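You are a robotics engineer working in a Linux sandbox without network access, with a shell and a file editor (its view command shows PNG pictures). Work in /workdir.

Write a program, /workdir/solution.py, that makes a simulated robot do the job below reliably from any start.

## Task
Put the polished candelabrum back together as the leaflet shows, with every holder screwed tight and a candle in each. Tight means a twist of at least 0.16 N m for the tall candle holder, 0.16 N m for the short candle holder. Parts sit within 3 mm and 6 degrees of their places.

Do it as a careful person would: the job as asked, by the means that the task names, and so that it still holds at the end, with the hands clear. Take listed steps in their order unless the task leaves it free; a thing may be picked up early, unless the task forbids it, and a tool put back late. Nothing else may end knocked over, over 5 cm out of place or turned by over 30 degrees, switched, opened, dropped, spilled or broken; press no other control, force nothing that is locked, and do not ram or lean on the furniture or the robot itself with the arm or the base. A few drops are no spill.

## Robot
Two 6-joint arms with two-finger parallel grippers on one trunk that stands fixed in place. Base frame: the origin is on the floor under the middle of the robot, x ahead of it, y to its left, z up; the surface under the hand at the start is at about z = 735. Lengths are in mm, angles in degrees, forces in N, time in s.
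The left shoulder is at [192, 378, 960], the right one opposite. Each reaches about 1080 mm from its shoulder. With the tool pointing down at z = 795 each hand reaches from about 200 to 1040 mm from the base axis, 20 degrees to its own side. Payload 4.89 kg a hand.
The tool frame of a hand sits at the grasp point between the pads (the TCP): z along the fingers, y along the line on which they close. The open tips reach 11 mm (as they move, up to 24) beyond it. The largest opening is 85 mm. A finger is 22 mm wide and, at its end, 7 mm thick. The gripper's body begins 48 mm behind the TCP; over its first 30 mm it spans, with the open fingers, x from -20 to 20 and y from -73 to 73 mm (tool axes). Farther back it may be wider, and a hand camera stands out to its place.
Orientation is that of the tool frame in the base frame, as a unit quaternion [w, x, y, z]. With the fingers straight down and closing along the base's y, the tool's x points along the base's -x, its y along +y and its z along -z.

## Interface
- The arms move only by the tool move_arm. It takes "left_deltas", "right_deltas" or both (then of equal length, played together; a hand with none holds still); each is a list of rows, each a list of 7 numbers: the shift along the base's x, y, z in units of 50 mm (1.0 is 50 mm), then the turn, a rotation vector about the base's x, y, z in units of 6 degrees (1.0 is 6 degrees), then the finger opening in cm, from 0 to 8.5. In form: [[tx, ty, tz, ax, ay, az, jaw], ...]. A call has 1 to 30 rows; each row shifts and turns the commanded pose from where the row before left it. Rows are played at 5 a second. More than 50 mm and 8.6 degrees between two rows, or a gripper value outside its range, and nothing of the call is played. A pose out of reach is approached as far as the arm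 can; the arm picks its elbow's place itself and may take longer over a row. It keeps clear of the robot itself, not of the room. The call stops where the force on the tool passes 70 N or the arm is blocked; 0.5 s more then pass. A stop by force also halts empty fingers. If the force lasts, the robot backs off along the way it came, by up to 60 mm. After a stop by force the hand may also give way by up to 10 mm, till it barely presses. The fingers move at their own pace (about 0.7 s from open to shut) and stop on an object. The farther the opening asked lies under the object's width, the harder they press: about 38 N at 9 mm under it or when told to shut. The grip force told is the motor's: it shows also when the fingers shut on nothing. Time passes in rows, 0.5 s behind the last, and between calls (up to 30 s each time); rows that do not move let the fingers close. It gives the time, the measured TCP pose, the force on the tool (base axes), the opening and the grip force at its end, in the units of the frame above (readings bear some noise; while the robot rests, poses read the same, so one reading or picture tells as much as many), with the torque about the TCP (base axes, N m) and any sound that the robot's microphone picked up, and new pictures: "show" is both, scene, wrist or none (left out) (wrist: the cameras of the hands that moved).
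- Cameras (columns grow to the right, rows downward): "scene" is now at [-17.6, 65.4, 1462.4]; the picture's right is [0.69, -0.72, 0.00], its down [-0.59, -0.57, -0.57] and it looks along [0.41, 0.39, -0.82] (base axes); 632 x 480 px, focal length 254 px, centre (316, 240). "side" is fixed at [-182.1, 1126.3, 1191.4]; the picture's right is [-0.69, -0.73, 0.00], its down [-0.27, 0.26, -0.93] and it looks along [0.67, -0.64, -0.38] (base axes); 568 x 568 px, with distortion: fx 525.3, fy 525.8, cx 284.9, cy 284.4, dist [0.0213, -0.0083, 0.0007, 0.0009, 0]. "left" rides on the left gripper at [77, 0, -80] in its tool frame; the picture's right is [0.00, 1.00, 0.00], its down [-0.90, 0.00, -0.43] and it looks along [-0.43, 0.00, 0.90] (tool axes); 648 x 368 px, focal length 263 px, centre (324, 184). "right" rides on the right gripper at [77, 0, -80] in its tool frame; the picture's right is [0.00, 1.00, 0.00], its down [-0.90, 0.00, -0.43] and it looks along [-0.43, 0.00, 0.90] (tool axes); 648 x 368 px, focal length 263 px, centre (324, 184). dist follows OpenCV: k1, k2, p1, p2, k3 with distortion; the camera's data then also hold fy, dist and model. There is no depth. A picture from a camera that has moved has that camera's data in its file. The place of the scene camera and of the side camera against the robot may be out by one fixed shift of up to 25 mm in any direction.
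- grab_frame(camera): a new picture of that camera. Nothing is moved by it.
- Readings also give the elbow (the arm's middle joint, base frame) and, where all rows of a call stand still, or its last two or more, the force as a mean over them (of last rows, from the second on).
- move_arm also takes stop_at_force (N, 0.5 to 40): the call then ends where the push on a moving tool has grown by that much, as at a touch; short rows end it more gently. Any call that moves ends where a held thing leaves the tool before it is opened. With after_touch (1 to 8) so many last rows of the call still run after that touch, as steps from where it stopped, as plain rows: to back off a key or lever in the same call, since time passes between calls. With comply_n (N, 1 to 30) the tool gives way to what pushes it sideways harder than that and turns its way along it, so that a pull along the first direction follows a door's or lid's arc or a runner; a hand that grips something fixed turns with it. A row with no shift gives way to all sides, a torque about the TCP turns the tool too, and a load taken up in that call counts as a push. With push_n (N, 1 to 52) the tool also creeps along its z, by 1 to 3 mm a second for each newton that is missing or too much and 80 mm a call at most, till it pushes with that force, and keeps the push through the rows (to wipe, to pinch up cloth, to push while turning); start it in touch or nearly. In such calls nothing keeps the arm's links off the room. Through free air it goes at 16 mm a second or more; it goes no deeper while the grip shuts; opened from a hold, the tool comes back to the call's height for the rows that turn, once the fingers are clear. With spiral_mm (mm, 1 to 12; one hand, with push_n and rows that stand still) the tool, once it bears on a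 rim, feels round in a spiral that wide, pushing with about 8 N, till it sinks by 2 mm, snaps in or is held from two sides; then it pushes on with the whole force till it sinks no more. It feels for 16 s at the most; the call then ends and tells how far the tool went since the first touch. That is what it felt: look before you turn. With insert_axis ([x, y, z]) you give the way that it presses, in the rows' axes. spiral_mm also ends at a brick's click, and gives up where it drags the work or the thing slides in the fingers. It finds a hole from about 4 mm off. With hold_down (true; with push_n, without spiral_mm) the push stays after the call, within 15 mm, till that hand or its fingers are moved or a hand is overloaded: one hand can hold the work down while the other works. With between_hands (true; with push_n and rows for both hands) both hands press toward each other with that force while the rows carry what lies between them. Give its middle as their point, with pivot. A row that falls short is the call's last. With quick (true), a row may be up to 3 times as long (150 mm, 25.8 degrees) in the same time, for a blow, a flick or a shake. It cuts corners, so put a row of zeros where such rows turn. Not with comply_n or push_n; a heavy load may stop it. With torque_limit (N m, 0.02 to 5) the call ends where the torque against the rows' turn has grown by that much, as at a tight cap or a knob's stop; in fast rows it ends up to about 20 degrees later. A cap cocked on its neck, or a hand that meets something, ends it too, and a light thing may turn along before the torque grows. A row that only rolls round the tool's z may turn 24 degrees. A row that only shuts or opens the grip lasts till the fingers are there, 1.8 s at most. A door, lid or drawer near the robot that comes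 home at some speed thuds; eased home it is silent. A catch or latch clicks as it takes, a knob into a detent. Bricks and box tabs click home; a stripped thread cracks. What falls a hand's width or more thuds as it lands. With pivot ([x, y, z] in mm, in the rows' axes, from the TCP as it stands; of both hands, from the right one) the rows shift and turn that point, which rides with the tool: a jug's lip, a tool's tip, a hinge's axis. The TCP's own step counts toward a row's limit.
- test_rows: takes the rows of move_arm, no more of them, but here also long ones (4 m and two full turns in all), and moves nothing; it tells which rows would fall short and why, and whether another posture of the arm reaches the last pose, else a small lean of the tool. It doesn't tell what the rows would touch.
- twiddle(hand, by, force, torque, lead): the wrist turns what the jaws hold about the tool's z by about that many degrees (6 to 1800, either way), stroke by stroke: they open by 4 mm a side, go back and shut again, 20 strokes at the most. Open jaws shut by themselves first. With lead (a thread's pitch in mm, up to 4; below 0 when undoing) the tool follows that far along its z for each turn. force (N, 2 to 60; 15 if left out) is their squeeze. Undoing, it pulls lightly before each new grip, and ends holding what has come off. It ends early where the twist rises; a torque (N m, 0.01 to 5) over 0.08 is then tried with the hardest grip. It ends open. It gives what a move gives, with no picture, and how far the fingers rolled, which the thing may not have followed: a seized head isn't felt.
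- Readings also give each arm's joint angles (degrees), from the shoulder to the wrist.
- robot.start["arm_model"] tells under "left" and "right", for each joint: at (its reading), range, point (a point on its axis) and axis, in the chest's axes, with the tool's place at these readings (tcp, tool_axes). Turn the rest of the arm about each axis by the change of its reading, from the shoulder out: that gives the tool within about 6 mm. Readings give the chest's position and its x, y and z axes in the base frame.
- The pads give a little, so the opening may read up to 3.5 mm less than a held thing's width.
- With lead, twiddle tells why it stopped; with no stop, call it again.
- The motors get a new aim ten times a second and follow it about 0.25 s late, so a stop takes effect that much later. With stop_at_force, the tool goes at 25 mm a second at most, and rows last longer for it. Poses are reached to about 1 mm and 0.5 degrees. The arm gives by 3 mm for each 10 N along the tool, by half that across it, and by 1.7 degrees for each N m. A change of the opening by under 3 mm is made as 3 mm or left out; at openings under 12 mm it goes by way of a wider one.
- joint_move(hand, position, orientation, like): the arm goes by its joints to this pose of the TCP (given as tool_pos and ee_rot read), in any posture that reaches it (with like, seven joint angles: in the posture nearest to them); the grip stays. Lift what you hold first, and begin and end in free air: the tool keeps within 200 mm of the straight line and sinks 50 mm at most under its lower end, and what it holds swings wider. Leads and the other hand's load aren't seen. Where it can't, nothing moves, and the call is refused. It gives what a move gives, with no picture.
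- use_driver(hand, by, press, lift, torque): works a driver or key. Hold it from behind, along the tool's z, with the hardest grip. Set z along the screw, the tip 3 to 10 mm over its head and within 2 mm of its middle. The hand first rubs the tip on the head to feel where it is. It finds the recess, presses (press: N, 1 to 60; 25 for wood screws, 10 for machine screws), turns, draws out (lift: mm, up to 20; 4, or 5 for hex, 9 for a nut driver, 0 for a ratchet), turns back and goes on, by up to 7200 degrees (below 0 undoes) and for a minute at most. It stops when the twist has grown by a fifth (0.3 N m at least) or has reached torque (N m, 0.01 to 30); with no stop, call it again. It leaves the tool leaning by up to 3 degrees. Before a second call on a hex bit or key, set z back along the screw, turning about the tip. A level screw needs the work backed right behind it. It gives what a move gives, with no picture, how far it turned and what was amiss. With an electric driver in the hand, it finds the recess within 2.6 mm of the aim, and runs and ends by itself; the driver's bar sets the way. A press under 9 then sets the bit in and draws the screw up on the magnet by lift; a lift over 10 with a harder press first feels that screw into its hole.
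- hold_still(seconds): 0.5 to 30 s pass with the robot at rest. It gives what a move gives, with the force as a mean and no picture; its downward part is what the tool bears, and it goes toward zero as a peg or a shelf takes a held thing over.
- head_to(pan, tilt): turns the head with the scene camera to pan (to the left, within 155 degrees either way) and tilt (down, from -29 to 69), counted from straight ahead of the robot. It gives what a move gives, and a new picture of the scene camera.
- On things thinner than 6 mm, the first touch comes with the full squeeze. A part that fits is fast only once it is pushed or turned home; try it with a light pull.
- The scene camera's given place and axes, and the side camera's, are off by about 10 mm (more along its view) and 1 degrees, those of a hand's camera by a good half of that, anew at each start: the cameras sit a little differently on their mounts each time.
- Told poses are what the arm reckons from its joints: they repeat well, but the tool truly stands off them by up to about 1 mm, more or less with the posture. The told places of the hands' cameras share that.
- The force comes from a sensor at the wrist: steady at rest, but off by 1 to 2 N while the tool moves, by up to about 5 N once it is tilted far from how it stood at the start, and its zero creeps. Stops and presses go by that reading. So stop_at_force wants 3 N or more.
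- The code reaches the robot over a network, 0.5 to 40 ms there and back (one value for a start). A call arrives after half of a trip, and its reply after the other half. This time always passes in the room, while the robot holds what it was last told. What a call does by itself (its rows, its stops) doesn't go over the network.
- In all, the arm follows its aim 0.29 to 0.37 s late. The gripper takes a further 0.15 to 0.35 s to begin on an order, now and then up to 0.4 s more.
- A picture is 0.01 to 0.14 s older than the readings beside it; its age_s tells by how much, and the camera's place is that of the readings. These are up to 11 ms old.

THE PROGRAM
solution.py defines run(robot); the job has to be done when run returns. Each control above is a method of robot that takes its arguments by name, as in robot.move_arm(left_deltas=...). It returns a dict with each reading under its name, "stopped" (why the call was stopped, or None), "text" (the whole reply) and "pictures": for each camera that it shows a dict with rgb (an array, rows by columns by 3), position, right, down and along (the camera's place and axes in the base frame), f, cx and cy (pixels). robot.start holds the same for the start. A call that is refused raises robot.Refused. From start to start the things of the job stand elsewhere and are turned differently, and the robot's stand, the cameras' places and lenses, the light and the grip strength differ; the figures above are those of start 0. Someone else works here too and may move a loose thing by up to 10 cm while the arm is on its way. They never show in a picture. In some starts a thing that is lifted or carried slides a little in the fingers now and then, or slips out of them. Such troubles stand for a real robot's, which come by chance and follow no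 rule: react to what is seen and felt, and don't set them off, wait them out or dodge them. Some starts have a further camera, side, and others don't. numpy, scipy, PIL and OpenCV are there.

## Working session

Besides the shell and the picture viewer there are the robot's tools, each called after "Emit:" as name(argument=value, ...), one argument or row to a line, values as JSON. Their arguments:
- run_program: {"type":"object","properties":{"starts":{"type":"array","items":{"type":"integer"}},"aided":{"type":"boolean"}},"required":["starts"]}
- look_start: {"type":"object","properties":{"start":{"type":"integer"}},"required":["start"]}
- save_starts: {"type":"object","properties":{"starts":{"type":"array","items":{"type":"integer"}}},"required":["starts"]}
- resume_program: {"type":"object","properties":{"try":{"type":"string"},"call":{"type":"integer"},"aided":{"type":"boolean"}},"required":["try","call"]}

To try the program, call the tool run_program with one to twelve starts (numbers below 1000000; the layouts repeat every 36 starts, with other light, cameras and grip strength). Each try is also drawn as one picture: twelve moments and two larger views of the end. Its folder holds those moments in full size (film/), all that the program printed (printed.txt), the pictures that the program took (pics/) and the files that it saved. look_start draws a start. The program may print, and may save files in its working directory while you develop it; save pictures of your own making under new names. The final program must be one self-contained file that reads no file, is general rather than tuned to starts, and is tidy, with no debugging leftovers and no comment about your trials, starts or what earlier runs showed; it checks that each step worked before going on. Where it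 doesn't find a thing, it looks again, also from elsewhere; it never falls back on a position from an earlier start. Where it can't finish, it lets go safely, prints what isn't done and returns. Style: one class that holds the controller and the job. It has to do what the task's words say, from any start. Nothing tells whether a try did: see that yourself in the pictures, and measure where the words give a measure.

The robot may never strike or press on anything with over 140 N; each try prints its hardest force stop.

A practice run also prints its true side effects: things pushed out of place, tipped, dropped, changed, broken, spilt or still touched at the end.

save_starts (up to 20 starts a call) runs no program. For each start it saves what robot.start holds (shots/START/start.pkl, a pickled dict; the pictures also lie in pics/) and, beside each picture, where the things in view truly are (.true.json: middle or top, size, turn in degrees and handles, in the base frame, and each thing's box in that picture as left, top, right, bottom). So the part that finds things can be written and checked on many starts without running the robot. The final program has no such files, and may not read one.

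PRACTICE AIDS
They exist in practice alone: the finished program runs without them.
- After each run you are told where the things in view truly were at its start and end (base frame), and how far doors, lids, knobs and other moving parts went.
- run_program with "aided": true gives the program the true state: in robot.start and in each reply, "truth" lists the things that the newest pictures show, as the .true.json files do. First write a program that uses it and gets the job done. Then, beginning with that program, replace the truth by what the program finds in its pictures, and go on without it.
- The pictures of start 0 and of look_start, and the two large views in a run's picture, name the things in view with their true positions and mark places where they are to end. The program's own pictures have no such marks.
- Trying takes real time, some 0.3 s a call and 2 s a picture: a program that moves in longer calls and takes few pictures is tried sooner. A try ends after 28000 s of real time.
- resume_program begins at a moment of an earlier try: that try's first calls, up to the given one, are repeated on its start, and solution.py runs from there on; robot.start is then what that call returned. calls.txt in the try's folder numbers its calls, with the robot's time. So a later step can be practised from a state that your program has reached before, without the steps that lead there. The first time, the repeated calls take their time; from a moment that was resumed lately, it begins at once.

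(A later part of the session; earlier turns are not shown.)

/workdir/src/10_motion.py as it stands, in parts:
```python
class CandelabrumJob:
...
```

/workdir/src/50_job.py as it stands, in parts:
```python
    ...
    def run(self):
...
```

```bash
cd /workdir && cat src/50_job.py dev/hooks.py
```

```text
    # ------------------------------------------------------------------ the candelabrum

    def fitted(self, place):
        return next((part for part in self.parts if part.place is place), None)

    def seat(self, place):
        """The part of a place as it is to stand there, going by the base."""
        base = self.base()
        if place.arm is None:
            return self.put(place.kind, base.foot, base.yaw, z=place.z)
        return self.put(place.kind, base.foot + ARM_REACH * self.heading(base.yaw + 90.0 * place.arm), z=place.z)

    def carry_along(self, shift, turn=0.0):
        """Shifts and turns the base and all that is fitted to it."""
        pivot = self.base().foot
        for part in self.parts:
            if part.place or part.kind == "base":
                moved = (pivot + shift + self.spin(turn) @ (part.foot - pivot) - part.foot) * [1, 1, 0]
                part.foot, part.middle, part.yaw = part.foot + moved, part.middle + moved, part.yaw + turn
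                part.axes = self.part_axes(part.yaw, part.tilt)

    def find_base(self):
        """Looks over the table for the base, which isn't where it was."""
        base, views = self.base(), self.overview(0.0)
        scenes = self.scenes(views, "base", [])
        fits = [self.identify(["base"], spot, self.nearest_scenes(scenes, spot, 5)) for spot in self.spots(scenes, 100, [752])[:3]]
        found = max(filter(self.plausible, fits), key=lambda fit: fit.merit, default=None)
        self.note('find base', found and (found.foot - base.foot).round())  #DEV
        if found:
            self.carry_along(found.foot - base.foot, (found.yaw - base.yaw + 45.0) % 90.0 - 45.0)

    def locate(self, place, hand):
        """Looks at the rod, stud or cup of a place with this hand, and tells just where its part is to stand."""
        hands = [hand] + [other for other in self.calibrated if other != hand]
        for _ in range(2):
            base, seat = self.base(), self.seat(place)
            if place.arm is None and place.kind != "candle":
                found, support = self.align(base, self.close_views(base.foot + 60.0 * UP, 215.0, hands), 8.0)
                shift, turn = found.foot - base.foot, found.yaw - base.yaw
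            else:
                under = [part for part in self.parts if part.place and part.place.arm == place.arm]
                lines = (self.rims(self.put(under[-1].kind, seat.foot, z=under[-1].z)) if under
                         else self.ring(seat.foot - 0.5 * UP, DISC[0]))
                (shift, support), turn = self.snap(self.close_views(seat.foot, 150.0, hands), lines, 8.0), 0.0
            self.note('locate', hand, shift.round(1), round(turn, 1), round(support, 2))  #DEV
            if support > 0.3:
                self.carry_along(shift, turn)
                return self.seat(place)
            self.find_base()
        raise RuntimeError(f"the place of the {place.kind} can't be made out")

    def seat_poses(self, hand, held, seat, place):
        """Poses in which this hand can stand the held part on its seat and leave it, the easiest first."""
        if held.kind == "branch":
            yaws = seat.yaw + np.array([45.0, 135.0, 225.0, 315.0])
        else:
            yaws = np.arange(0.0, 360.0, 15.0)
        poses = np.array([[0.0, 0.0, 0.0, yaw, held.upright] for yaw in yaws])
        poses[:, :3] = seat.foot - self.tool_axes(poses) @ held.foot
        retreat = 22.0 if "holder" in held.kind else BACK_OFF
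        gaps = self.margins(hand, poses, held.width, held.width + RELEASE, place.entry - place.z + 10.0, retreat)
        if "holder" in held.kind:
            gaps[(self.posture_at(hand, poses).slack[:, 5] < 110.0) | (abs(held.upright) > 1.0)] = -99.0
        costs = self.strain(hand, poses, gaps)
        order = [index for index in np.argsort(costs) if gaps[index] > 0.0]
        return poses[order], costs[order]

    def seating_cost(self, place):
        """A function that tells how awkward it is to seat a part that was taken with a given grip."""
        @functools.lru_cache(maxsize=None)
        def cost(hand, tilt, bite):
            pose = self.grip_poses(grip_place, width, [seat.yaw + 45.0], [tilt], bite)[0]
            return min(self.seat_poses(hand, self.hold(seat, pose, width), seat, place)[1], default=np.inf)

        seat = self.seat(place)
        grip_place, width = self.grip_place(seat)
        return lambda grip: cost(grip.hand, grip.pose[4], grip.bite)

    def touch(self, hand, pose):
        """Goes down till the held part bears; how far that is above the pose, or None if it bore on nothing."""
        free = self.slide(hand, self.raised(pose, -8.0), stop_at_force=3.0)
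        self.note('  touch', not free, 'left', (self.pose(hand) - pose)[[2, 0, 1]].round(1), self.reading[f'{hand}_contact_force'], self.reading[f'{hand}_grip_width'])  #DEV
        return None if free or not self.holding(hand) else self.pose(hand)[2] - pose[2]

    def press(self, hand):
        self.bear_down(hand, 4, push_n=6.0, insert_axis=(-UP).tolist())

    def feel_around(self, hand, pose):
        """Searches for the hole under light pressure, and moves the pose over where that ended."""
        self.bear_down(hand, 3, push_n=6.0, spiral_mm=4.0, insert_axis=(-UP).tolist())
        self.note('  spiral', (self.pose(hand) - pose)[[2, 0, 1]].round(1))  #DEV
        pose[:2] = self.pose(hand)[:2]

    def lower(self, hand, pose, place):
        """Lets the held part down over its rod or stud, or into its cup. True if it got there."""
        depth, before, spirals = place.entry - place.z, np.inf, 0
        for _ in range(9):
            left = self.touch(hand, pose)
            if left is None or left > depth + 8.0:
                return False
            stuck, before = left > before - 3.0, left
            if left < SEATED or stuck and left < min(depth / 2, 12.0):
                return True
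            if not stuck:
                self.press(hand)
            elif spirals < 2:
                self.feel_around(hand, pose)
                spirals += 1
            else:
                break
        return False

    def start_thread(self, hand, pose):
        """Sets the held holder on its stud and gives it a first turn. True if it then stands a light pull."""
        for attempt in range(3):
            left = self.touch(hand, pose)
            if left is None or left > THREAD + 12.0:
                return False
            if attempt:
                self.feel_around(hand, pose)
            else:
                self.press(hand)
                self.note('  pressed', round(self.pose(hand)[2] - pose[2], 1))  #DEV
            self.bear_down(hand, 8, -96.0, push_n=3.0)
            turned = self.pose(hand)
            self.slide(hand, self.raised(turned, 5.0), 1.5, stop_at_force=4.0)
            self.note('  pull', round(turned[2] - pose[2], 1), round(self.pose(hand)[2] - turned[2], 1))  #DEV
            if self.holding(hand) and self.pose(hand)[2] < turned[2] + 2.0:
                return True
            self.slide(hand, np.array([*self.pose(hand)[:3], *pose[3:]]))
        return False

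    def twist(self, hand):
        """The twist, in N m, that the holder between the fingers stands against a small further turn."""
        self.set_jaw(hand, self.held[hand].width - 10.0)
        pose, before = self.pose(hand), self.reading[f"{hand}_moment"][2]
        self.slide(hand, pose + [0, 0, 0, -2.0, 0])
        self.note('  twist', before, self.reading[f"{hand}_moment"][2], (self.pose(hand) - pose).round(1))  #DEV
        return abs(self.reading[f"{hand}_moment"][2] - before)

    def screw(self, hand):
        """Screws the holder between the fingers down. True once it is tight."""
        for needed in TIGHT * np.array([1.15, 1.15, 1.15, 1.15, 1.1, 1.05, 1.0]):
            self.ordered[hand] = None
            z = self.pose(hand)[2]  #DEV
            reply = self.command("twiddle", hand=hand, by=1800.0, force=20.0, torque=1.4 * TIGHT, lead=1.0)
            self.note('  twiddle', reply['stopped'], reply.get('fingers rolled'), 'dz', round(self.pose(hand)[2] - z, 1), self.reading[f'{hand}_grip_width'])  #DEV
            if reply["stopped"] and self.twist(hand) > needed:
                return True
        return False

    def sits(self, part, views, reach=3.0):
        """Whether the pictures show the part on its place: by its rims, or a candle by its colour."""
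        if KINDS[part.kind].rims:
            shown = self.align(part, views, reach)[1]
        else:
            shown = self.best_move(part, self.scenes(views, part.kind, []), reach, 5).match
        self.note('  sits' if len(views) == 1 else '  sits2', part.kind, round(shown, 2))  #DEV
        return shown > 0.17

    def confirm(self, part, hand):
        """Looks whether a part sits where it was left: from the hand's place, from close by, and once more after finding the base."""
        if self.sits(part, [self.picture(hand)]) or self.sits(part, self.close_views(part.middle, 170.0)):
            return True
        self.find_base()
        return self.sits(part, self.close_views(part.middle, 170.0), 6.0)

    def hover_over(self, hand, seat, place):
        """Brings the held part over its seat. Gives the pose that seats it and the one now taken."""
        for pose in self.seat_poses(hand, self.held[hand], seat, place)[0][:6]:
            hover = self.within_reach(hand, pose, self.raised(pose, place.entry - place.z + HOVER))
            if self.travel(hand, hover):
                return pose, hover
        raise RuntimeError(f"there is no way to the place of the {place.kind}")

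    def fit(self, place):
        """Brings a part to one place of the leaflet and checks that it sits there."""
        if place.kind == "branch":
            self.make_room()
        part, grip = self.choose(place)
        hand, screwed = grip.hand, "holder" in place.kind
        seat = self.locate(place, hand)
        if not self.pick(part, grip):
            raise RuntimeError(f"the {place.kind} was not caught")
        pose, hover = self.hover_over(hand, seat, place)
        self.dev_hover(hand, seat, pose)  #DEV
        if not self.holding(hand):
            raise RuntimeError(f"the {place.kind} slipped out")
        entered = self.start_thread(hand, pose) if screwed else self.lower(hand, pose, place)
        if not entered and (screwed or self.holding(hand)):
            self.slide(hand, np.array([*pose[:2], *hover[2:]]), 10.0)
            raise RuntimeError(f"the {place.kind} did not go onto its place")
        if screwed and not self.screw(hand):
            self.slack.append(place)
        self.release(hand)
        seat.place = place
        self.parts.append(seat)
        self.dev_part('placed', seat, seat)  #DEV
        if entered:
            there = screwed or self.confirm(seat, hand)
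        else:
            there = all(self.sits(seat, [view]) for view in self.close_views(seat.middle, 170.0))
        if not there:
            self.lose(seat)
            raise RuntimeError(f"the {place.kind} does not sit on its place")

    def recover(self):
        """Frees both hands: what one still holds is set down on the felt."""
        for hand in HANDS:
            held = self.held[hand]
            if held and not self.holding(hand):
                self.held[hand], self.lost, self.barren = None, True, []
                self.set_jaw(hand, held.width + RELEASE)
                self.slide(hand, self.raised(self.pose(hand), 40.0))
            elif held:
                if not any(self.set_down(hand, pose, part) for tilt in self.standing_tilts(held) + [self.pose(hand)[4]]
                           for pose, part in self.landings(hand, held, tilt)):
                    raise RuntimeError(f"there is no room to set the {held.kind} down")

    def let_go(self):
        """Frees the hands whatever it takes, and draws them back as far as there is a way."""
        with contextlib.suppress(*self.troubles):
            self.recover()
        for hand in HANDS:
            with contextlib.suppress(*self.troubles):
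                if self.held[hand]:
                    pose = self.pose(hand)
                    self.slide(hand, self.raised(pose, TABLE_Z - pose[2]), stop_at_force=3.0)
                    self.release(hand)
                if self.mat:
                    self.rest(hand)

    # ------------------------------------------------------------------ the job

    def persist(self, place):
        """Tries a place till its part sits there; raises the last trouble if it never does."""
        for attempts_left in reversed(range(ATTEMPTS)):
            try:
                self.note('=====', place.kind, place.arm)  #DEV
                self.recover()
                self.fit(place)
            except self.troubles as trouble:
                self.note('TROUBLE', trouble)  #DEV
                if not attempts_left:
                    raise
            if self.fitted(place):
                return

    def candles_stand(self):
        """A last look at the whole. A candle that isn't in its holder any more is struck from the list."""
        views = self.close_views(self.base().foot + 190.0 * UP, 260.0)
        fallen = [part for part in self.of_kind("candle") if part.place
                  and not (self.sits(part, views) or self.sits(part, self.close_views(part.middle, 170.0)))]
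        for part in fallen:
            self.lose(part)
        return not fallen

    def assemble(self):
        self.take_stock(self.survey())
        self.dev_stock()  #DEV
        for _ in range(2):
            if self.missing():
                self.search()
        self.look_for("base")
        for _ in range(3):
            for place in PLACES:
                if not self.fitted(place):
                    self.persist(place)
                if self.slack:
                    raise RuntimeError(f"a {place.kind} does not get tight")
            if self.candles_stand():
                return

    def run(self):
        try:
            self.assemble()
        except Exception as trouble:
            import traceback; self.note('END', traceback.format_exc())  #DEV
            print(f"Stopped: {trouble}.")
        self.let_go()
        undone = [place.kind for place in PLACES if not self.fitted(place) or place in self.slack]
        print("Not done: " + ", ".join(undone) + "." if undone else "The candelabrum is put together.")

    def note(self,*a):
        with open('log.txt','a') as f: print(f"[{self.reading['time_s']:.0f} #{self.robot.n} p{self.robot.p-1}]",*a,file=f)
        if a[0]=='TROUBLE' or a[0]=='DUMP':
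            import pickle,traceback,copy
            st={k:v for k,v in vars(self).items() if k not in('robot','shapes','dev_views','troubles')}
            st['reading']={k:v for k,v in self.reading.items() if k!='pictures'}
            st['parts']=[SimpleNamespace(**{k:v for k,v in vars(p).items() if k!='views'}) for p in self.parts]
            pickle.dump(st,open(f'state{self.robot.n}.pkl','wb'))
            if a[0]=='TROUBLE': open('log.txt','a').write('    '+'>'.join(f.name for f in traceback.extract_tb(a[1].__traceback__))+'\n')
    def dev_truth(self,part):
        KN={'fluted column':'column','round collar':'collar','candelabrum branch':'branch','drip pan':'pan','ivory candle':'candle','tall candle holder':'tall holder','short candle holder':'short holder'}
        ts=[t for t in self.robot.truth if KN.get(t['name'])==part.kind]
        t=min(ts,key=lambda t:np.linalg.norm(part.middle-t['centre'])) if ts else None
        if t is None or np.linalg.norm(part.middle-t['centre'])>40: return 'no truth'
        return f"err {(part.middle-t['centre']).round(1)} t{t['tilt']}"+(f" yaw {(part.yaw-t['yaw']+45)%90-45:.1f}" if part.kind=='branch' else '')
    def dev_part(self,what,fit,old):
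        if fit is None: return self.note(what,'None',old.kind,self.in_mat_axes(old.middle).round())
        self.note(what,fit.kind,self.in_mat_axes(fit.middle).round(),'t',round(fit.tilt),'y',round(self.wrap(fit.yaw-self.mat.yaw)),'d',(fit.middle-old.middle).round(1),'g',round(fit.gain),round(fit.merit),'m',round(fit.match,2),self.dev_truth(fit))
    def dev_stock(self):
        self.note('stock missing',self.missing(),' | '.join(f"{p.kind[:6]} {self.in_mat_axes(p.middle).round().astype(int)} t{p.tilt:.0f} {p.merit:.0f}" for p in self.parts if not p.place))
        if hasattr(self,'dev_views'):
            import pickle,copy
            V={'wide':[copy.copy(v) for v in self.dev_views[0]],'leaf':[copy.copy(v) for v in self.dev_views[1] if v],'cast':self.cast,'mount':self.mount,'mat':self.mat,'leaflet':self.leaflet,'parts':self.parts}
            for v in V['wide']+V['leaf']: v.rgb=cv2.imencode('.png',v.rgb)[1]; v.maps={}
            pickle.dump(V,open('survey.pkl','wb')); del self.dev_views
    def dev_hover(self,hand,seat,pose):
        v=self.picture(hand); h=self.held[hand]; R=self.measured_axes(hand)
        p=SimpleNamespace(kind=h.kind,foot=v.tcp+R@h.foot,axes=R@h.axes,yaw=seat.yaw); p.middle=p.foot+p.axes[:,2]*self.shapes[h.kind].height/2
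        s=self.snap([v],self.rims(p),5,R) if KINDS[h.kind].rims else (np.zeros(3),0)
        self.note('hover',hand,pose[3:].round(),'foot',h.foot.round(1),'snap',(s[0]@R).round(1),round(s[1],2),self.dev_truth(p))
class Spy:
    def __init__(s,r): s.r=r; s.n=0; s.p=0; s.start=r.start; s.Refused=r.Refused; s.truth=r.start.get('truth',[])
    def __getattr__(s,name):
        def call(**k):
            s.n+=1; o=getattr(s.r,name)(**k)
            if name=='grab_frame': s.truth=o.get('truth',[]); s.p+=1
            if 'heard' in o.get('text',''): open('log.txt','a').write(f"HEARD #{s.n} {[l for l in o['text'].splitlines() if 'heard' in l]}\n")
            if o.get('stopped') and not k.get('stop_at_force') and not k.get('spiral_mm') and name!='twiddle': open('log.txt','a').write(f"STOPPED #{s.n} {o['stopped']}\n")
            return o
        return call
ONLY=False
def run(robot):
    import time,traceback
    np.set_printoptions(precision=2,suppress=True,linewidth=200)
    job=CandelabrumJob(Spy(robot)); t=time.process_time()
    try: job.run() if not ONLY else (job.take_stock(job.survey()),job.dev_stock())
    except Exception: job.note(traceback.format_exc()); print('EXC')
    log=open('log.txt').read()
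    print('fitted',sum(bool(p.place) for p in job.parts),'troubles',log.count('TROUBLE'),'searches',log.count('] search'),'spirals',log.count('spiral'),'heard',log.count('HEARD'),'cpu',round(time.process_time()-t))
```

```bash
cd /workdir && cp solution.py /tmp/prev.py && ./build.sh && cmp solution.py /tmp/prev.py && echo same; cat > final.sh <<'EOF'
#!/bin/bash
# clean build -> $1 (default solution.py)
OUT=${1:-solution.py}
cat src/00_head.py src/10_motion.py src/20_see.py src/30_parts.py src/40_handle.py src/50_job.py | grep -v '#DEV' > $OUT
printf '\n\ndef run(robot):\n    CandelabrumJob(robot).run()\n' >> $OUT
python3 -c "import ast;ast.parse(open('$OUT').read())"
EOF
chmod +x final.sh && ./final.sh /tmp/final.py && wc /tmp/final.py && (python3 -m pyflakes /tmp/final.py || python3 -m pylint --version || true); ls dev; cat dev/collect.py; du -sh runs; df -h /workdir
```

```text
same
  1883  12033 103938 /tmp/final.py
collect.py
drops.py
e1.py
e10.py
e11.py
e2.py
e3.py
e4.py
e5.py
e6.py
e7.py
e8.py
e9.py
hooks.py
lib0.py
res.py
x1.py

    def note(self,*a): print(f"[{self.reading['time_s']:.0f}]",*a)
    def collect(self):
        import pickle
        truth={(t['name'],tuple(t['centre'])):t for t in self.robot.start['truth']}
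        self.survey()
        V={'wide':self.dev_views[0],'leaf':self.dev_views[1]}
        V['cast']=self.cast;V['mount']=self.mount;V['mat']=self.mat;V['truth']=list(truth.values())
        def pack(v):
            if isinstance(v,SimpleNamespace) and hasattr(v,'rgb'): v.rgb=cv2.imencode('.png',v.rgb)[1]; v.maps={}
            elif isinstance(v,(list,tuple)): [pack(a) for a in v]
        pack(list(V.values()))
        pickle.dump(V,open('survey.pkl','wb'))
def run(robot):
    CandelabrumJob(robot).collect()
7.7G	runs
Filesystem      Size  Used Avail Use% Mounted on
/dev/vda        252G  9.6G   72G  12% /
python3.13: No module named pyflakes
python3.13: No module named pylint
```

Emit:
run_program(
  starts=[1095,1112,1113,2001,2002,2003,2004,2005,2006,2007,2008,2009],
  aided=true,
)

```text
start 1095: the program ran to its end; ended at 2734 s after 1000 calls; force stops 0; side effects: none; picture: runs/039_start1095/film.png
truly, at the start (base frame, mm): fluted column middle [726.0, -196.0, 772.0], turned -65.0 degrees; round collar middle [671.0, -360.0, 745.0], turned 29.0 degrees; candelabrum branch middle [906.0, 116.0, 766.0], turned -111.0 degrees; drip pan middle [458.0, -87.0, 758.0], turned -135.0 degrees; drip pan middle [397.0, -147.0, 758.0], turned -135.0 degrees; drip pan middle [518.0, -147.0, 758.0], turned -135.0 degrees; drip pan middle [458.0, -207.0, 758.0], turned -135.0 degrees; ivory candle middle [670.0, -179.0, 793.0], turned -135.0 degrees; ivory candle middle [627.0, -221.0, 793.0], turned -135.0 degrees; ivory candle middle [585.0, -264.0, 793.0], turned -135.0 degrees; ivory candle middle [542.0, -306.0, 793.0], turned -135.0 degrees; ivory candle middle [500.0, -348.0, 793.0], turned -135.0 degrees; tall candle holder middle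 [568.0, 131.0, 747.0], turned 91.0 degrees; short candle holder middle [704.0, 201.0, 758.0], turned 18.0 degrees; short candle holder middle [776.0, 232.0, 762.0], turned -45.0 degrees; short candle holder middle [827.0, 320.0, 758.0], turned 75.0 degrees
truly, at the end (base frame, mm): fluted column middle [652.0, -18.0, 802.0], turned -65.0 degrees; round collar middle [653.0, -18.0, 841.0], turned 29.0 degrees; candelabrum branch middle [653.0, -19.0, 858.0], turned -135.0 degrees; drip pan middle [588.0, 47.0, 876.0], turned -135.0 degrees; drip pan middle [718.0, -84.0, 876.0], turned -136.0 degrees; drip pan middle [718.0, 46.0, 876.0], turned -135.0 degrees; drip pan middle [588.0, -83.0, 876.0], turned -136.0 degrees; ivory candle middle [718.0, 46.0, 940.0], turned -135.0 degrees; ivory candle middle [588.0, 47.0, 940.0], turned -135.0 degrees; ivory candle middle [587.0, -84.0, 940.0], turned -135.0 degrees; ivory candle middle [718.0, -83.0, 940.0], turned -135.0 degrees; ivory candle middle [653.0, -19.0, 955.0], turned -135.0 degrees; tall candle holder middle [653.0, -19.0, 901.0], turned -160.0 degrees; short candle holder middle [588.0, -83.0, 893.0], turned 68.0 degrees; short candle holder middle [718.0, 46.0, 893.0], turned -63.0 degrees; short candle holder middle [588.0, 47.0, 893.0], turned 67.0 degrees
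Stopped: no candle is to be found.
Not done: candle.
fitted 16 troubles 6 searches 24 spirals 0 heard 0 cpu 195

start 1112: the program ran to its end; ended at 1846 s after 635 calls; force stops 0; side effects: none; picture: runs/039_start1112/film.png
truly, at the start (base frame, mm): fluted column middle [485.0, 248.0, 772.0], turned -56.0 degrees; round collar middle [648.0, 408.0, 753.0], turned -50.0 degrees; candelabrum branch middle [633.0, 611.0, 766.0], turned 78.0 degrees; drip pan middle [435.0, 162.0, 758.0], turned -90.0 degrees; drip pan middle [435.0, 77.0, 758.0], turned -90.0 degrees; drip pan middle [520.0, 162.0, 758.0], turned -90.0 degrees; drip pan middle [520.0, 77.0, 758.0], turned -90.0 degrees; ivory candle middle [650.0, 247.0, 793.0], turned -90.0 degrees; ivory candle middle [650.0, 187.0, 793.0], turned -90.0 degrees; ivory candle middle [650.0, 127.0, 793.0], turned -90.0 degrees; ivory candle middle [650.0, 67.0, 793.0], turned -90.0 degrees; ivory candle middle [650.0, 7.0, 793.0], turned -90.0 degrees; tall candle holder middle [720.0, 213.0, 752.0], turned -20.0 degrees; short candle holder middle [407.0, 508.0, 758.0], turned -8.0 degrees; short candle holder middle [475.0, 601.0, 758.0], turned 153.0 degrees; short candle holder middle [424.0, 709.0, 758.0], turned 8.0 degrees
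truly, at the end (base frame, mm): fluted column middle [527.0, 348.0, 802.0], turned -60.0 degrees; round collar middle [526.0, 349.0, 841.0], turned -51.0 degrees; candelabrum branch middle [527.0, 348.0, 858.0], turned 90.0 degrees; drip pan middle [527.0, 440.0, 876.0], turned -60.0 degrees; drip pan middle [527.0, 257.0, 876.0], turned -75.0 degrees; drip pan middle [620.0, 348.0, 876.0], turned -91.0 degrees; drip pan middle [434.0, 349.0, 876.0], turned -75.0 degrees; ivory candle middle [618.0, 348.0, 940.0], turned -90.0 degrees; ivory candle middle [528.0, 440.0, 940.0], turned -60.0 degrees; ivory candle middle [434.0, 349.0, 940.0], turned -75.0 degrees; ivory candle middle [526.0, 257.0, 940.0], turned -90.0 degrees; ivory candle middle [527.0, 348.0, 955.0], turned -60.0 degrees; tall candle holder middle [526.0, 348.0, 901.0], turned -85.0 degrees; short candle holder middle [526.0, 256.0, 893.0], turned 18.0 degrees; short candle holder middle [435.0, 349.0, 893.0], turned 112.0 degrees; short candle holder middle [527.0, 440.0, 893.0], turned -74.0 degrees
The candelabrum is put together.
fitted 17 troubles 0 searches 0 spirals 1 heard 0 cpu 140

start 1113: the program ran to its end; ended at 1666 s after 525 calls; force stops 0; side effects: none; picture: runs/039_start1113/film.png
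truly, at the start (base frame, mm): fluted column middle [574.0, -66.0, 772.0], turned 164.0 degrees; round collar middle [833.0, -120.0, 753.0], turned 54.0 degrees; candelabrum branch middle [989.0, 23.0, 766.0], turned 139.0 degrees; drip pan middle [493.0, -193.0, 758.0], turned -135.0 degrees; drip pan middle [433.0, -253.0, 758.0], turned -135.0 degrees; drip pan middle [553.0, -253.0, 758.0], turned -135.0 degrees; drip pan middle [493.0, -313.0, 758.0], turned -135.0 degrees; ivory candle middle [705.0, -285.0, 793.0], turned -135.0 degrees; ivory candle middle [663.0, -327.0, 793.0], turned -135.0 degrees; ivory candle middle [620.0, -370.0, 793.0], turned -135.0 degrees; ivory candle middle [578.0, -412.0, 793.0], turned -135.0 degrees; ivory candle middle [535.0, -454.0, 793.0], turned -135.0 degrees; tall candle holder middle [587.0, -321.0, 757.0], turned -33.0 degrees; short candle holder middle [758.0, 72.0, 762.0], turned -45.0 degrees; short candle holder middle [811.0, 125.0, 762.0], turned -45.0 degrees; short candle holder middle [864.0, 179.0, 762.0], turned -45.0 degrees
truly, at the end (base frame, mm): fluted column middle [688.0, -125.0, 802.0], turned 163.0 degrees; round collar middle [688.0, -124.0, 841.0], turned 54.0 degrees; candelabrum branch middle [688.0, -125.0, 858.0], turned 134.0 degrees; drip pan middle [624.0, -59.0, 876.0], turned -136.0 degrees; drip pan middle [753.0, -191.0, 876.0], turned -135.0 degrees; drip pan middle [754.0, -61.0, 876.0], turned -135.0 degrees; drip pan middle [622.0, -189.0, 876.0], turned -135.0 degrees; ivory candle middle [755.0, -61.0, 940.0], turned -135.0 degrees; ivory candle middle [624.0, -59.0, 940.0], turned -135.0 degrees; ivory candle middle [623.0, -189.0, 940.0], turned -135.0 degrees;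 ivory candle middle [752.0, -191.0, 940.0], turned -135.0 degrees; ivory candle middle [688.0, -124.0, 955.0], turned -126.0 degrees; tall candle holder middle [688.0, -125.0, 901.0], turned -142.0 degrees; short candle holder middle [754.0, -61.0, 893.0], turned -71.0 degrees; short candle holder middle [624.0, -59.0, 893.0], turned -84.0 degrees; short candle holder middle [622.0, -189.0, 893.0], turned -83.0 degrees
The candelabrum is put together.
fitted 17 troubles 0 searches 0 spirals 0 heard 0 cpu 119

start 2001: the program ran to its end; ended at 1893 s after 627 calls; force stops 0; side effects: none; picture: runs/039_start2001/film.png
truly, at the start (base frame, mm): fluted column middle [589.0, 247.0, 772.0], turned -170.0 degrees; round collar middle [528.0, 171.0, 753.0], turned 81.0 degrees; candelabrum branch middle [936.0, 214.0, 766.0], turned 146.0 degrees; drip pan middle [457.0, 54.0, 758.0], turned -135.0 degrees; drip pan middle [397.0, -6.0, 758.0], turned -135.0 degrees; drip pan middle [518.0, -6.0, 758.0], turned -135.0 degrees; drip pan middle [457.0, -66.0, 758.0], turned -135.0 degrees; ivory candle middle [670.0, -37.0, 793.0], turned -135.0 degrees; ivory candle middle [627.0, -80.0, 793.0], turned -135.0 degrees; ivory candle middle [585.0, -122.0, 793.0], turned -135.0 degrees; ivory candle middle [542.0, -165.0, 793.0], turned -135.0 degrees; ivory candle middle [500.0, -207.0, 793.0], turned -135.0 degrees; tall candle holder middle [709.0, -170.0, 749.0], turned 139.0 degrees; short candle holder middle [755.0, 275.0, 758.0], turned 136.0 degrees; short candle holder middle [800.0, 322.0, 758.0], turned -89.0 degrees; short candle holder middle [876.0, 369.0, 758.0], turned 143.0 degrees
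truly, at the end (base frame, mm): fluted column middle [653.0, 122.0, 802.0], turned -170.0 degrees; round collar middle [653.0, 123.0, 841.0], turned 83.0 degrees; candelabrum branch middle [653.0, 123.0, 858.0], turned 135.0 degrees; drip pan middle [588.0, 188.0, 876.0], turned -120.0 degrees; drip pan middle [718.0, 58.0, 876.0], turned -135.0 degrees; drip pan middle [719.0, 187.0, 876.0], turned -135.0 degrees; drip pan middle [588.0, 59.0, 876.0], turned -135.0 degrees; ivory candle middle [718.0, 187.0, 940.0], turned -135.0 degrees; ivory candle middle [588.0, 189.0, 940.0], turned -135.0 degrees; ivory candle middle [587.0, 57.0, 940.0], turned -135.0 degrees; ivory candle middle [718.0, 57.0, 940.0], turned -134.0 degrees; ivory candle middle [652.0, 123.0, 955.0], turned -135.0 degrees; tall candle holder middle [652.0, 123.0, 901.0], turned 87.0 degrees; short candle holder middle [588.0, 58.0, 893.0], turned 48.0 degrees; short candle holder middle [718.0, 188.0, 893.0], turned 47.0 degrees; short candle holder middle [588.0, 188.0, 893.0], turned 50.0 degrees
The candelabrum is put together.
fitted 17 troubles 0 searches 0 spirals 1 heard 0 cpu 165

start 2002: the program ran to its end; ended at 1950 s after 684 calls; force stops 0; side effects: none; picture: runs/039_start2002/film.png
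truly, at the start (base frame, mm): fluted column middle [749.0, 385.0, 754.0], turned -67.0 degrees; round collar middle [419.0, 361.0, 753.0], turned 178.0 degrees; candelabrum branch middle [601.0, 609.0, 766.0], turned -17.0 degrees; drip pan middle [435.0, 162.0, 758.0], turned -90.0 degrees; drip pan middle [435.0, 77.0, 758.0], turned -90.0 degrees; drip pan middle [520.0, 162.0, 758.0], turned -90.0 degrees; drip pan middle [520.0, 77.0, 758.0], turned -90.0 degrees; ivory candle middle [650.0, 247.0, 793.0], turned -90.0 degrees; ivory candle middle [650.0, 187.0, 793.0], turned -90.0 degrees; ivory candle middle [650.0, 127.0, 793.0], turned -90.0 degrees; ivory candle middle [650.0, 67.0, 793.0], turned -90.0 degrees; ivory candle middle [650.0, 7.0, 793.0], turned -90.0 degrees; tall candle holder middle [527.0, 219.0, 757.0], turned -61.0 degrees; short candle holder middle [412.0, 498.0, 758.0], turned 120.0 degrees; short candle holder middle [435.0, 612.0, 762.0], turned 0.0 degrees; short candle holder middle [426.0, 735.0, 758.0], turned 100.0 degrees
truly, at the end (base frame, mm): fluted column middle [525.0, 346.0, 802.0], turned -110.0 degrees; round collar middle [525.0, 346.0, 841.0], turned 176.0 degrees; candelabrum branch middle [525.0, 346.0, 858.0], turned 0.0 degrees; drip pan middle [432.0, 347.0, 876.0], turned -75.0 degrees; drip pan middle [617.0, 345.0, 876.0], turned -61.0 degrees; drip pan middle [526.0, 437.0, 876.0], turned -76.0 degrees; drip pan middle [524.0, 254.0, 876.0], turned -75.0 degrees; ivory candle middle [525.0, 439.0, 940.0], turned -90.0 degrees; ivory candle middle [433.0, 347.0, 940.0], turned -75.0 degrees; ivory candle middle [524.0, 254.0, 940.0], turned -90.0 degrees; ivory candle middle [617.0, 346.0, 940.0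], turned -75.0 degrees; ivory candle middle [525.0, 347.0, 955.0], turned -60.0 degrees; tall candle holder middle [524.0, 346.0, 901.0], turned 58.0 degrees; short candle holder middle [617.0, 345.0, 893.0], turned 50.0 degrees; short candle holder middle [525.0, 438.0, 893.0], turned -19.0 degrees; short candle holder middle [524.0, 254.0, 893.0], turned 35.0 degrees
The candelabrum is put together.
fitted 17 troubles 1 searches 1 spirals 0 heard 1 cpu 161

start 2003: the program ran to its end; ended at 1850 s after 625 calls; force stops 0; side effects: none; picture: runs/039_start2003/film.png
truly, at the start (base frame, mm): fluted column middle [765.0, 69.0, 772.0], turned 135.0 degrees; round collar middle [486.0, 31.0, 745.0], turned -149.0 degrees; candelabrum branch middle [974.0, 139.0, 766.0], turned -116.0 degrees; drip pan middle [493.0, -52.0, 758.0], turned -135.0 degrees; drip pan middle [433.0, -112.0, 758.0], turned -135.0 degrees; drip pan middle [553.0, -112.0, 758.0], turned -135.0 degrees; drip pan middle [493.0, -172.0, 758.0], turned -135.0 degrees; ivory candle middle [705.0, -144.0, 793.0], turned -135.0 degrees; ivory candle middle [663.0, -186.0, 793.0], turned -135.0 degrees; ivory candle middle [620.0, -228.0, 793.0], turned -135.0 degrees; ivory candle middle [578.0, -271.0, 793.0], turned -135.0 degrees; ivory candle middle [535.0, -313.0, 793.0], turned -135.0 degrees; tall candle holder middle [779.0, -173.0, 752.0], turned -29.0 degrees; short candle holder middle [758.0, 214.0, 762.0], turned -45.0 degrees; short candle holder middle [811.0, 267.0, 762.0], turned -45.0 degrees; short candle holder middle [839.0, 325.0, 758.0], turned -26.0 degrees
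truly, at the end (base frame, mm): fluted column middle [688.0, 16.0, 802.0], turned 134.0 degrees; round collar middle [688.0, 15.0, 841.0], turned -153.0 degrees; candelabrum branch middle [688.0, 16.0, 858.0], turned -135.0 degrees; drip pan middle [623.0, 81.0, 876.0], turned -135.0 degrees; drip pan middle [752.0, -48.0, 876.0], turned -135.0 degrees; drip pan middle [753.0, 81.0, 876.0], turned -135.0 degrees; drip pan middle [623.0, -48.0, 876.0], turned -135.0 degrees; ivory candle middle [753.0, 81.0, 940.0], turned -135.0 degrees; ivory candle middle [622.0, 81.0, 940.0], turned -135.0 degrees; ivory candle middle [622.0, -49.0, 940.0], turned -135.0 degrees; ivory candle middle [753.0, -49.0, 940.0], turned -135.0 degrees; ivory candle middle [688.0, 16.0, 955.0], turned -134.0 degrees; tall candle holder middle [688.0, 16.0, 901.0], turned 76.0 degrees; short candle holder middle [753.0, 81.0, 893.0], turned -69.0 degrees; short candle holder middle [623.0, 81.0, 893.0], turned -82.0 degrees; short candle holder middle [623.0, -49.0, 893.0], turned 99.0 degrees
The candelabrum is put together.
fitted 17 troubles 2 searches 2 spirals 0 heard 0 cpu 152

start 2004: the program ran to its end; ended at 1921 s after 648 calls; force stops 0; side effects: none; picture: runs/039_start2004/film.png
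truly, at the start (base frame, mm): fluted column middle [596.0, 138.0, 764.0], turned -29.0 degrees; round collar middle [682.0, -249.0, 753.0], turned -22.0 degrees; candelabrum branch middle [917.0, 100.0, 766.0], turned 71.0 degrees; drip pan middle [458.0, -87.0, 758.0], turned -135.0 degrees; drip pan middle [397.0, -147.0, 758.0], turned -135.0 degrees; drip pan middle [518.0, -147.0, 758.0], turned -135.0 degrees; drip pan middle [458.0, -207.0, 758.0], turned -135.0 degrees; ivory candle middle [670.0, -179.0, 793.0], turned -135.0 degrees; ivory candle middle [627.0, -221.0, 793.0], turned -135.0 degrees; ivory candle middle [585.0, -264.0, 793.0], turned -135.0 degrees; ivory candle middle [542.0, -306.0, 793.0], turned -135.0 degrees; ivory candle middle [500.0, -348.0, 793.0], turned -135.0 degrees; tall candle holder middle [562.0, -90.0, 757.0], turned -122.0 degrees; short candle holder middle [723.0, 178.0, 762.0], turned -45.0 degrees; short candle holder middle [782.0, 216.0, 758.0], turned -179.0 degrees; short candle holder middle [820.0, 259.0, 758.0], turned -44.0 degrees
truly, at the end (base frame, mm): fluted column middle [652.0, -18.0, 802.0], turned -25.0 degrees; round collar middle [652.0, -18.0, 841.0], turned -7.0 degrees; candelabrum branch middle [652.0, -18.0, 858.0], turned 46.0 degrees; drip pan middle [586.0, 46.0, 876.0], turned -135.0 degrees; drip pan middle [718.0, -82.0, 876.0], turned -135.0 degrees; drip pan middle [716.0, 48.0, 876.0], turned -135.0 degrees; drip pan middle [587.0, -83.0, 876.0], turned -135.0 degrees; ivory candle middle [717.0, 47.0, 940.0], turned -135.0 degrees; ivory candle middle [586.0, 46.0, 940.0], turned -135.0 degrees; ivory candle middle [587.0, -84.0, 940.0], turned -149.0 degrees; ivory candle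 middle [718.0, -82.0, 940.0], turned -135.0 degrees; ivory candle middle [652.0, -18.0, 955.0], turned -136.0 degrees; tall candle holder middle [652.0, -19.0, 901.0], turned 176.0 degrees; short candle holder middle [716.0, 47.0, 893.0], turned -69.0 degrees; short candle holder middle [588.0, -84.0, 893.0], turned 51.0 degrees; short candle holder middle [718.0, -83.0, 893.0], turned 59.0 degrees
The candelabrum is put together.
fitted 17 troubles 1 searches 1 spirals 0 heard 0 cpu 157

start 2005: the program ran to its end; ended at 2715 s after 994 calls; force stops 0; side effects: none; picture: runs/039_start2005/film.png
truly, at the start (base frame, mm): fluted column middle [643.0, 76.0, 772.0], turned -180.0 degrees; round collar middle [832.0, -86.0, 753.0], turned -127.0 degrees; candelabrum branch middle [967.0, 84.0, 766.0], turned 92.0 degrees; drip pan middle [528.0, -87.0, 758.0], turned -135.0 degrees; drip pan middle [468.0, -147.0, 758.0], turned -135.0 degrees; drip pan middle [588.0, -147.0, 758.0], turned -135.0 degrees; drip pan middle [528.0, -207.0, 758.0], turned -135.0 degrees; ivory candle middle [740.0, -179.0, 793.0], turned -135.0 degrees; ivory candle middle [698.0, -221.0, 793.0], turned -135.0 degrees; ivory candle middle [655.0, -264.0, 793.0], turned -135.0 degrees; ivory candle middle [613.0, -306.0, 793.0], turned -135.0 degrees; ivory candle middle [571.0, -349.0, 793.0], turned -135.0 degrees; tall candle holder middle [541.0, -279.0, 757.0], turned 133.0 degrees; short candle holder middle [793.0, 178.0, 762.0], turned -45.0 degrees; short candle holder middle [846.0, 231.0, 762.0], turned -45.0 degrees; short candle holder middle [899.0, 284.0, 762.0], turned -45.0 degrees
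truly, at the end (base frame, mm): fluted column middle [729.0, -22.0, 802.0], turned 180.0 degrees; round collar middle [729.0, -22.0, 841.0], turned -125.0 degrees; candelabrum branch middle [728.0, -23.0, 858.0], turned 133.0 degrees; drip pan middle [665.0, 45.0, 876.0], turned -136.0 degrees; drip pan middle [791.0, -89.0, 876.0], turned 60.0 degrees; drip pan middle [795.0, 41.0, 876.0], turned -136.0 degrees; drip pan middle [661.0, -85.0, 876.0], turned -136.0 degrees; ivory candle middle [795.0, 41.0, 940.0], turned -135.0 degrees; ivory candle middle [665.0, 45.0, 940.0], turned -135.0 degrees; ivory candle middle [661.0, -86.0, 940.0], turned -135.0 degrees; ivory candle middle [791.0, -89.0, 940.0], turned -134.0 degrees; ivory candle middle [728.0, -23.0, 955.0], turned -135.0 degrees; tall candle holder middle [728.0, -22.0, 901.0], turned 61.0 degrees; short candle holder middle [795.0, 40.0, 893.0], turned -88.0 degrees; short candle holder middle [665.0, 45.0, 893.0], turned -87.0 degrees; short candle holder middle [661.0, -85.0, 893.0], turned -85.0 degrees
Stopped: no candle is to be found.
Not done: candle.
fitted 16 troubles 7 searches 25 spirals 1 heard 1 cpu 182

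start 2006: the program ran to its end; ended at 1686 s after 562 calls; force stops 0; side effects: none; picture: runs/039_start2006/film.png
truly, at the start (base frame, mm): fluted column middle [321.0, 326.0, 772.0], turned 27.0 degrees; round collar middle [655.0, 356.0, 745.0], turned 9.0 degrees; candelabrum branch middle [551.0, 668.0, 766.0], turned 70.0 degrees; drip pan middle [335.0, 262.0, 758.0], turned -90.0 degrees; drip pan middle [335.0, 177.0, 758.0], turned -90.0 degrees; drip pan middle [420.0, 262.0, 758.0], turned -90.0 degrees; drip pan middle [420.0, 177.0, 758.0], turned -90.0 degrees; ivory candle middle [550.0, 347.0, 793.0], turned -90.0 degrees; ivory candle middle [550.0, 287.0, 793.0], turned -90.0 degrees; ivory candle middle [550.0, 227.0, 793.0], turned -90.0 degrees; ivory candle middle [550.0, 167.0, 793.0], turned -90.0 degrees; ivory candle middle [550.0, 107.0, 793.0], turned -90.0 degrees; tall candle holder middle [438.0, 350.0, 757.0], turned 50.0 degrees; short candle holder middle [335.0, 637.0, 762.0], turned 0.0 degrees; short candle holder middle [297.0, 576.0, 758.0], turned 179.0 degrees; short candle holder middle [305.0, 815.0, 758.0], turned 163.0 degrees
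truly, at the end (base frame, mm): fluted column middle [426.0, 448.0, 802.0], turned 27.0 degrees; round collar middle [426.0, 448.0, 841.0], turned 24.0 degrees; candelabrum branch middle [425.0, 448.0, 858.0], turned 90.0 degrees; drip pan middle [427.0, 540.0, 876.0], turned -51.0 degrees; drip pan middle [425.0, 357.0, 876.0], turned -90.0 degrees; drip pan middle [518.0, 448.0, 876.0], turned -76.0 degrees; drip pan middle [333.0, 449.0, 876.0], turned -45.0 degrees; ivory candle middle [517.0, 448.0, 940.0], turned -89.0 degrees; ivory candle middle [426.0, 540.0, 940.0], turned -60.0 degrees; ivory candle middle [334.0, 449.0, 940.0], turned -44.0 degrees; ivory candle middle [425.0, 356.0, 940.0], turned -74.0 degrees; ivory candle middle [425.0, 448.0, 955.0], turned -60.0 degrees; tall candle holder middle [425.0, 448.0, 901.0], turned -78.0 degrees; short candle holder middle [517.0, 448.0, 893.0], turned -18.0 degrees; short candle holder middle [425.0, 356.0, 893.0], turned 97.0 degrees; short candle holder middle [333.0, 449.0, 893.0], turned 159.0 degrees
The candelabrum is put together.
fitted 17 troubles 0 searches 0 spirals 0 heard 0 cpu 125

start 2007: the program ran to its end; ended at 1643 s after 544 calls; force stops 0; side effects: none; picture: runs/039_start2007/film.png
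truly, at the start (base frame, mm): fluted column middle [395.0, 279.0, 772.0], turned -62.0 degrees; round collar middle [649.0, 196.0, 745.0], turned 104.0 degrees; candelabrum branch middle [537.0, 702.0, 766.0], turned -71.0 degrees; drip pan middle [335.0, 212.0, 758.0], turned -90.0 degrees; drip pan middle [335.0, 127.0, 758.0], turned -90.0 degrees; drip pan middle [420.0, 212.0, 758.0], turned -90.0 degrees; drip pan middle [420.0, 127.0, 758.0], turned -90.0 degrees; ivory candle middle [550.0, 297.0, 793.0], turned -90.0 degrees; ivory candle middle [550.0, 237.0, 793.0], turned -90.0 degrees; ivory candle middle [550.0, 177.0, 793.0], turned -90.0 degrees; ivory candle middle [550.0, 117.0, 793.0], turned -90.0 degrees; ivory candle middle [550.0, 57.0, 793.0], turned -90.0 degrees; tall candle holder middle [660.0, 422.0, 749.0], turned -172.0 degrees; short candle holder middle [307.0, 524.0, 758.0], turned 167.0 degrees; short candle holder middle [272.0, 651.0, 754.0], turned -143.0 degrees; short candle holder middle [335.0, 737.0, 762.0], turned 0.0 degrees
truly, at the end (base frame, mm): fluted column middle [426.0, 400.0, 802.0], turned -61.0 degrees; round collar middle [426.0, 400.0, 841.0], turned 118.0 degrees; candelabrum branch middle [425.0, 400.0, 858.0], turned -91.0 degrees; drip pan middle [333.0, 402.0, 876.0], turned -91.0 degrees; drip pan middle [517.0, 399.0, 876.0], turned -91.0 degrees; drip pan middle [428.0, 493.0, 876.0], turned -75.0 degrees; drip pan middle [423.0, 309.0, 876.0], turned -46.0 degrees; ivory candle middle [426.0, 492.0, 940.0], turned -90.0 degrees; ivory candle middle [333.0, 402.0, 940.0], turned -60.0 degrees; ivory candle middle [423.0, 308.0, 940.0], turned -90.0 degrees; ivory candle middle [517.0, 398.0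, 940.0], turned -75.0 degrees; ivory candle middle [426.0, 400.0, 955.0], turned -60.0 degrees; tall candle holder middle [425.0, 400.0, 901.0], turned -177.0 degrees; short candle holder middle [517.0, 398.0, 893.0], turned 94.0 degrees; short candle holder middle [333.0, 402.0, 893.0], turned -171.0 degrees; short candle holder middle [424.0, 308.0, 893.0], turned -23.0 degrees
The candelabrum is put together.
fitted 17 troubles 0 searches 0 spirals 3 heard 0 cpu 112

start 2008: the program ran to its end; ended at 1950 s after 656 calls; force stops 0; side effects: none; picture: runs/039_start2008/film.png
truly, at the start (base frame, mm): fluted column middle [689.0, 172.0, 772.0], turned -158.0 degrees; round collar middle [588.0, 128.0, 748.0], turned -144.0 degrees; candelabrum branch middle [952.0, 132.0, 766.0], turned 77.0 degrees; drip pan middle [493.0, -52.0, 758.0], turned -135.0 degrees; drip pan middle [433.0, -112.0, 758.0], turned -135.0 degrees; drip pan middle [553.0, -112.0, 758.0], turned -135.0 degrees; drip pan middle [493.0, -172.0, 758.0], turned -135.0 degrees; ivory candle middle [705.0, -144.0, 793.0], turned -135.0 degrees; ivory candle middle [663.0, -186.0, 793.0], turned -135.0 degrees; ivory candle middle [620.0, -228.0, 793.0], turned -135.0 degrees; ivory candle middle [578.0, -271.0, 793.0], turned -135.0 degrees; ivory candle middle [535.0, -313.0, 793.0], turned -135.0 degrees; tall candle holder middle [644.0, -95.0, 757.0], turned -4.0 degrees; short candle holder middle [736.0, 246.0, 758.0], turned 63.0 degrees; short candle holder middle [792.0, 261.0, 758.0], turned 177.0 degrees; short candle holder middle [824.0, 310.0, 758.0], turned -130.0 degrees
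truly, at the end (base frame, mm): fluted column middle [689.0, 17.0, 802.0], turned -159.0 degrees; round collar middle [689.0, 17.0, 841.0], turned -151.0 degrees; candelabrum branch middle [689.0, 17.0, 858.0], turned 135.0 degrees; drip pan middle [624.0, 83.0, 876.0], turned -135.0 degrees; drip pan middle [754.0, -47.0, 876.0], turned -135.0 degrees; drip pan middle [754.0, 83.0, 876.0], turned -136.0 degrees; drip pan middle [624.0, -47.0, 876.0], turned -135.0 degrees; ivory candle middle [755.0, 82.0, 940.0], turned -135.0 degrees; ivory candle middle [623.0, 82.0, 940.0], turned -135.0 degrees; ivory candle middle [623.0, -47.0, 940.0], turned -135.0 degrees; ivory candle middle [753.0, -48.0, 940.0], turned -135.0 degrees; ivory candle middle [688.0, 18.0, 955.0], turned -135.0 degrees; tall candle holder middle [688.0, 17.0, 901.0], turned 96.0 degrees; short candle holder middle [754.0, 82.0, 893.0], turned 80.0 degrees; short candle holder middle [624.0, 82.0, 893.0], turned 86.0 degrees; short candle holder middle [624.0, -48.0, 893.0], turned 62.0 degrees
The candelabrum is put together.
fitted 17 troubles 0 searches 0 spirals 0 heard 0 cpu 157

start 2009: the program ran to its end; ended at 2190 s after 741 calls; force stops 0; side effects: none; picture: runs/039_start2009/film.png
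truly, at the start (base frame, mm): fluted column middle [645.0, -91.0, 772.0], turned 137.0 degrees; round collar middle [836.0, -181.0, 750.0], turned 36.0 degrees; candelabrum branch middle [1004.0, 45.0, 766.0], turned -43.0 degrees; drip pan middle [528.0, -87.0, 758.0], turned -135.0 degrees; drip pan middle [468.0, -147.0, 758.0], turned -135.0 degrees; drip pan middle [588.0, -147.0, 758.0], turned -135.0 degrees; drip pan middle [528.0, -207.0, 758.0], turned -135.0 degrees; ivory candle middle [740.0, -179.0, 793.0], turned -135.0 degrees; ivory candle middle [698.0, -221.0, 793.0], turned -135.0 degrees; ivory candle middle [655.0, -264.0, 793.0], turned -135.0 degrees; ivory candle middle [613.0, -306.0, 793.0], turned -135.0 degrees; ivory candle middle [571.0, -349.0, 793.0], turned -135.0 degrees; tall candle holder middle [784.0, -240.0, 752.0], turned -50.0 degrees; short candle holder middle [888.0, 143.0, 758.0], turned 131.0 degrees; short candle holder middle [896.0, 282.0, 758.0], turned -81.0 degrees; short candle holder middle [924.0, 191.0, 758.0], turned -17.0 degrees
truly, at the end (base frame, mm): fluted column middle [722.0, -18.0, 802.0], turned 138.0 degrees; round collar middle [721.0, -18.0, 841.0], turned -36.0 degrees; candelabrum branch middle [721.0, -19.0, 858.0], turned -46.0 degrees; drip pan middle [657.0, 48.0, 876.0], turned -136.0 degrees; drip pan middle [785.0, -84.0, 876.0], turned -135.0 degrees; drip pan middle [788.0, 46.0, 876.0], turned -136.0 degrees; drip pan middle [655.0, -82.0, 876.0], turned -143.0 degrees; ivory candle middle [788.0, 45.0, 940.0], turned -135.0 degrees; ivory candle middle [657.0, 48.0, 940.0], turned -135.0 degrees; ivory candle middle [654.0, -82.0, 940.0], turned -135.0 degrees; ivory candle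 middle [785.0, -85.0, 940.0], turned -126.0 degrees; ivory candle middle [721.0, -19.0, 955.0], turned -134.0 degrees; tall candle holder middle [721.0, -19.0, 901.0], turned 91.0 degrees; short candle holder middle [655.0, -82.0, 893.0], turned 35.0 degrees; short candle holder middle [657.0, 48.0, 893.0], turned 68.0 degrees; short candle holder middle [785.0, -85.0, 893.0], turned 61.0 degrees
The candelabrum is put together.
fitted 17 troubles 2 searches 3 spirals 2 heard 0 cpu 172
```

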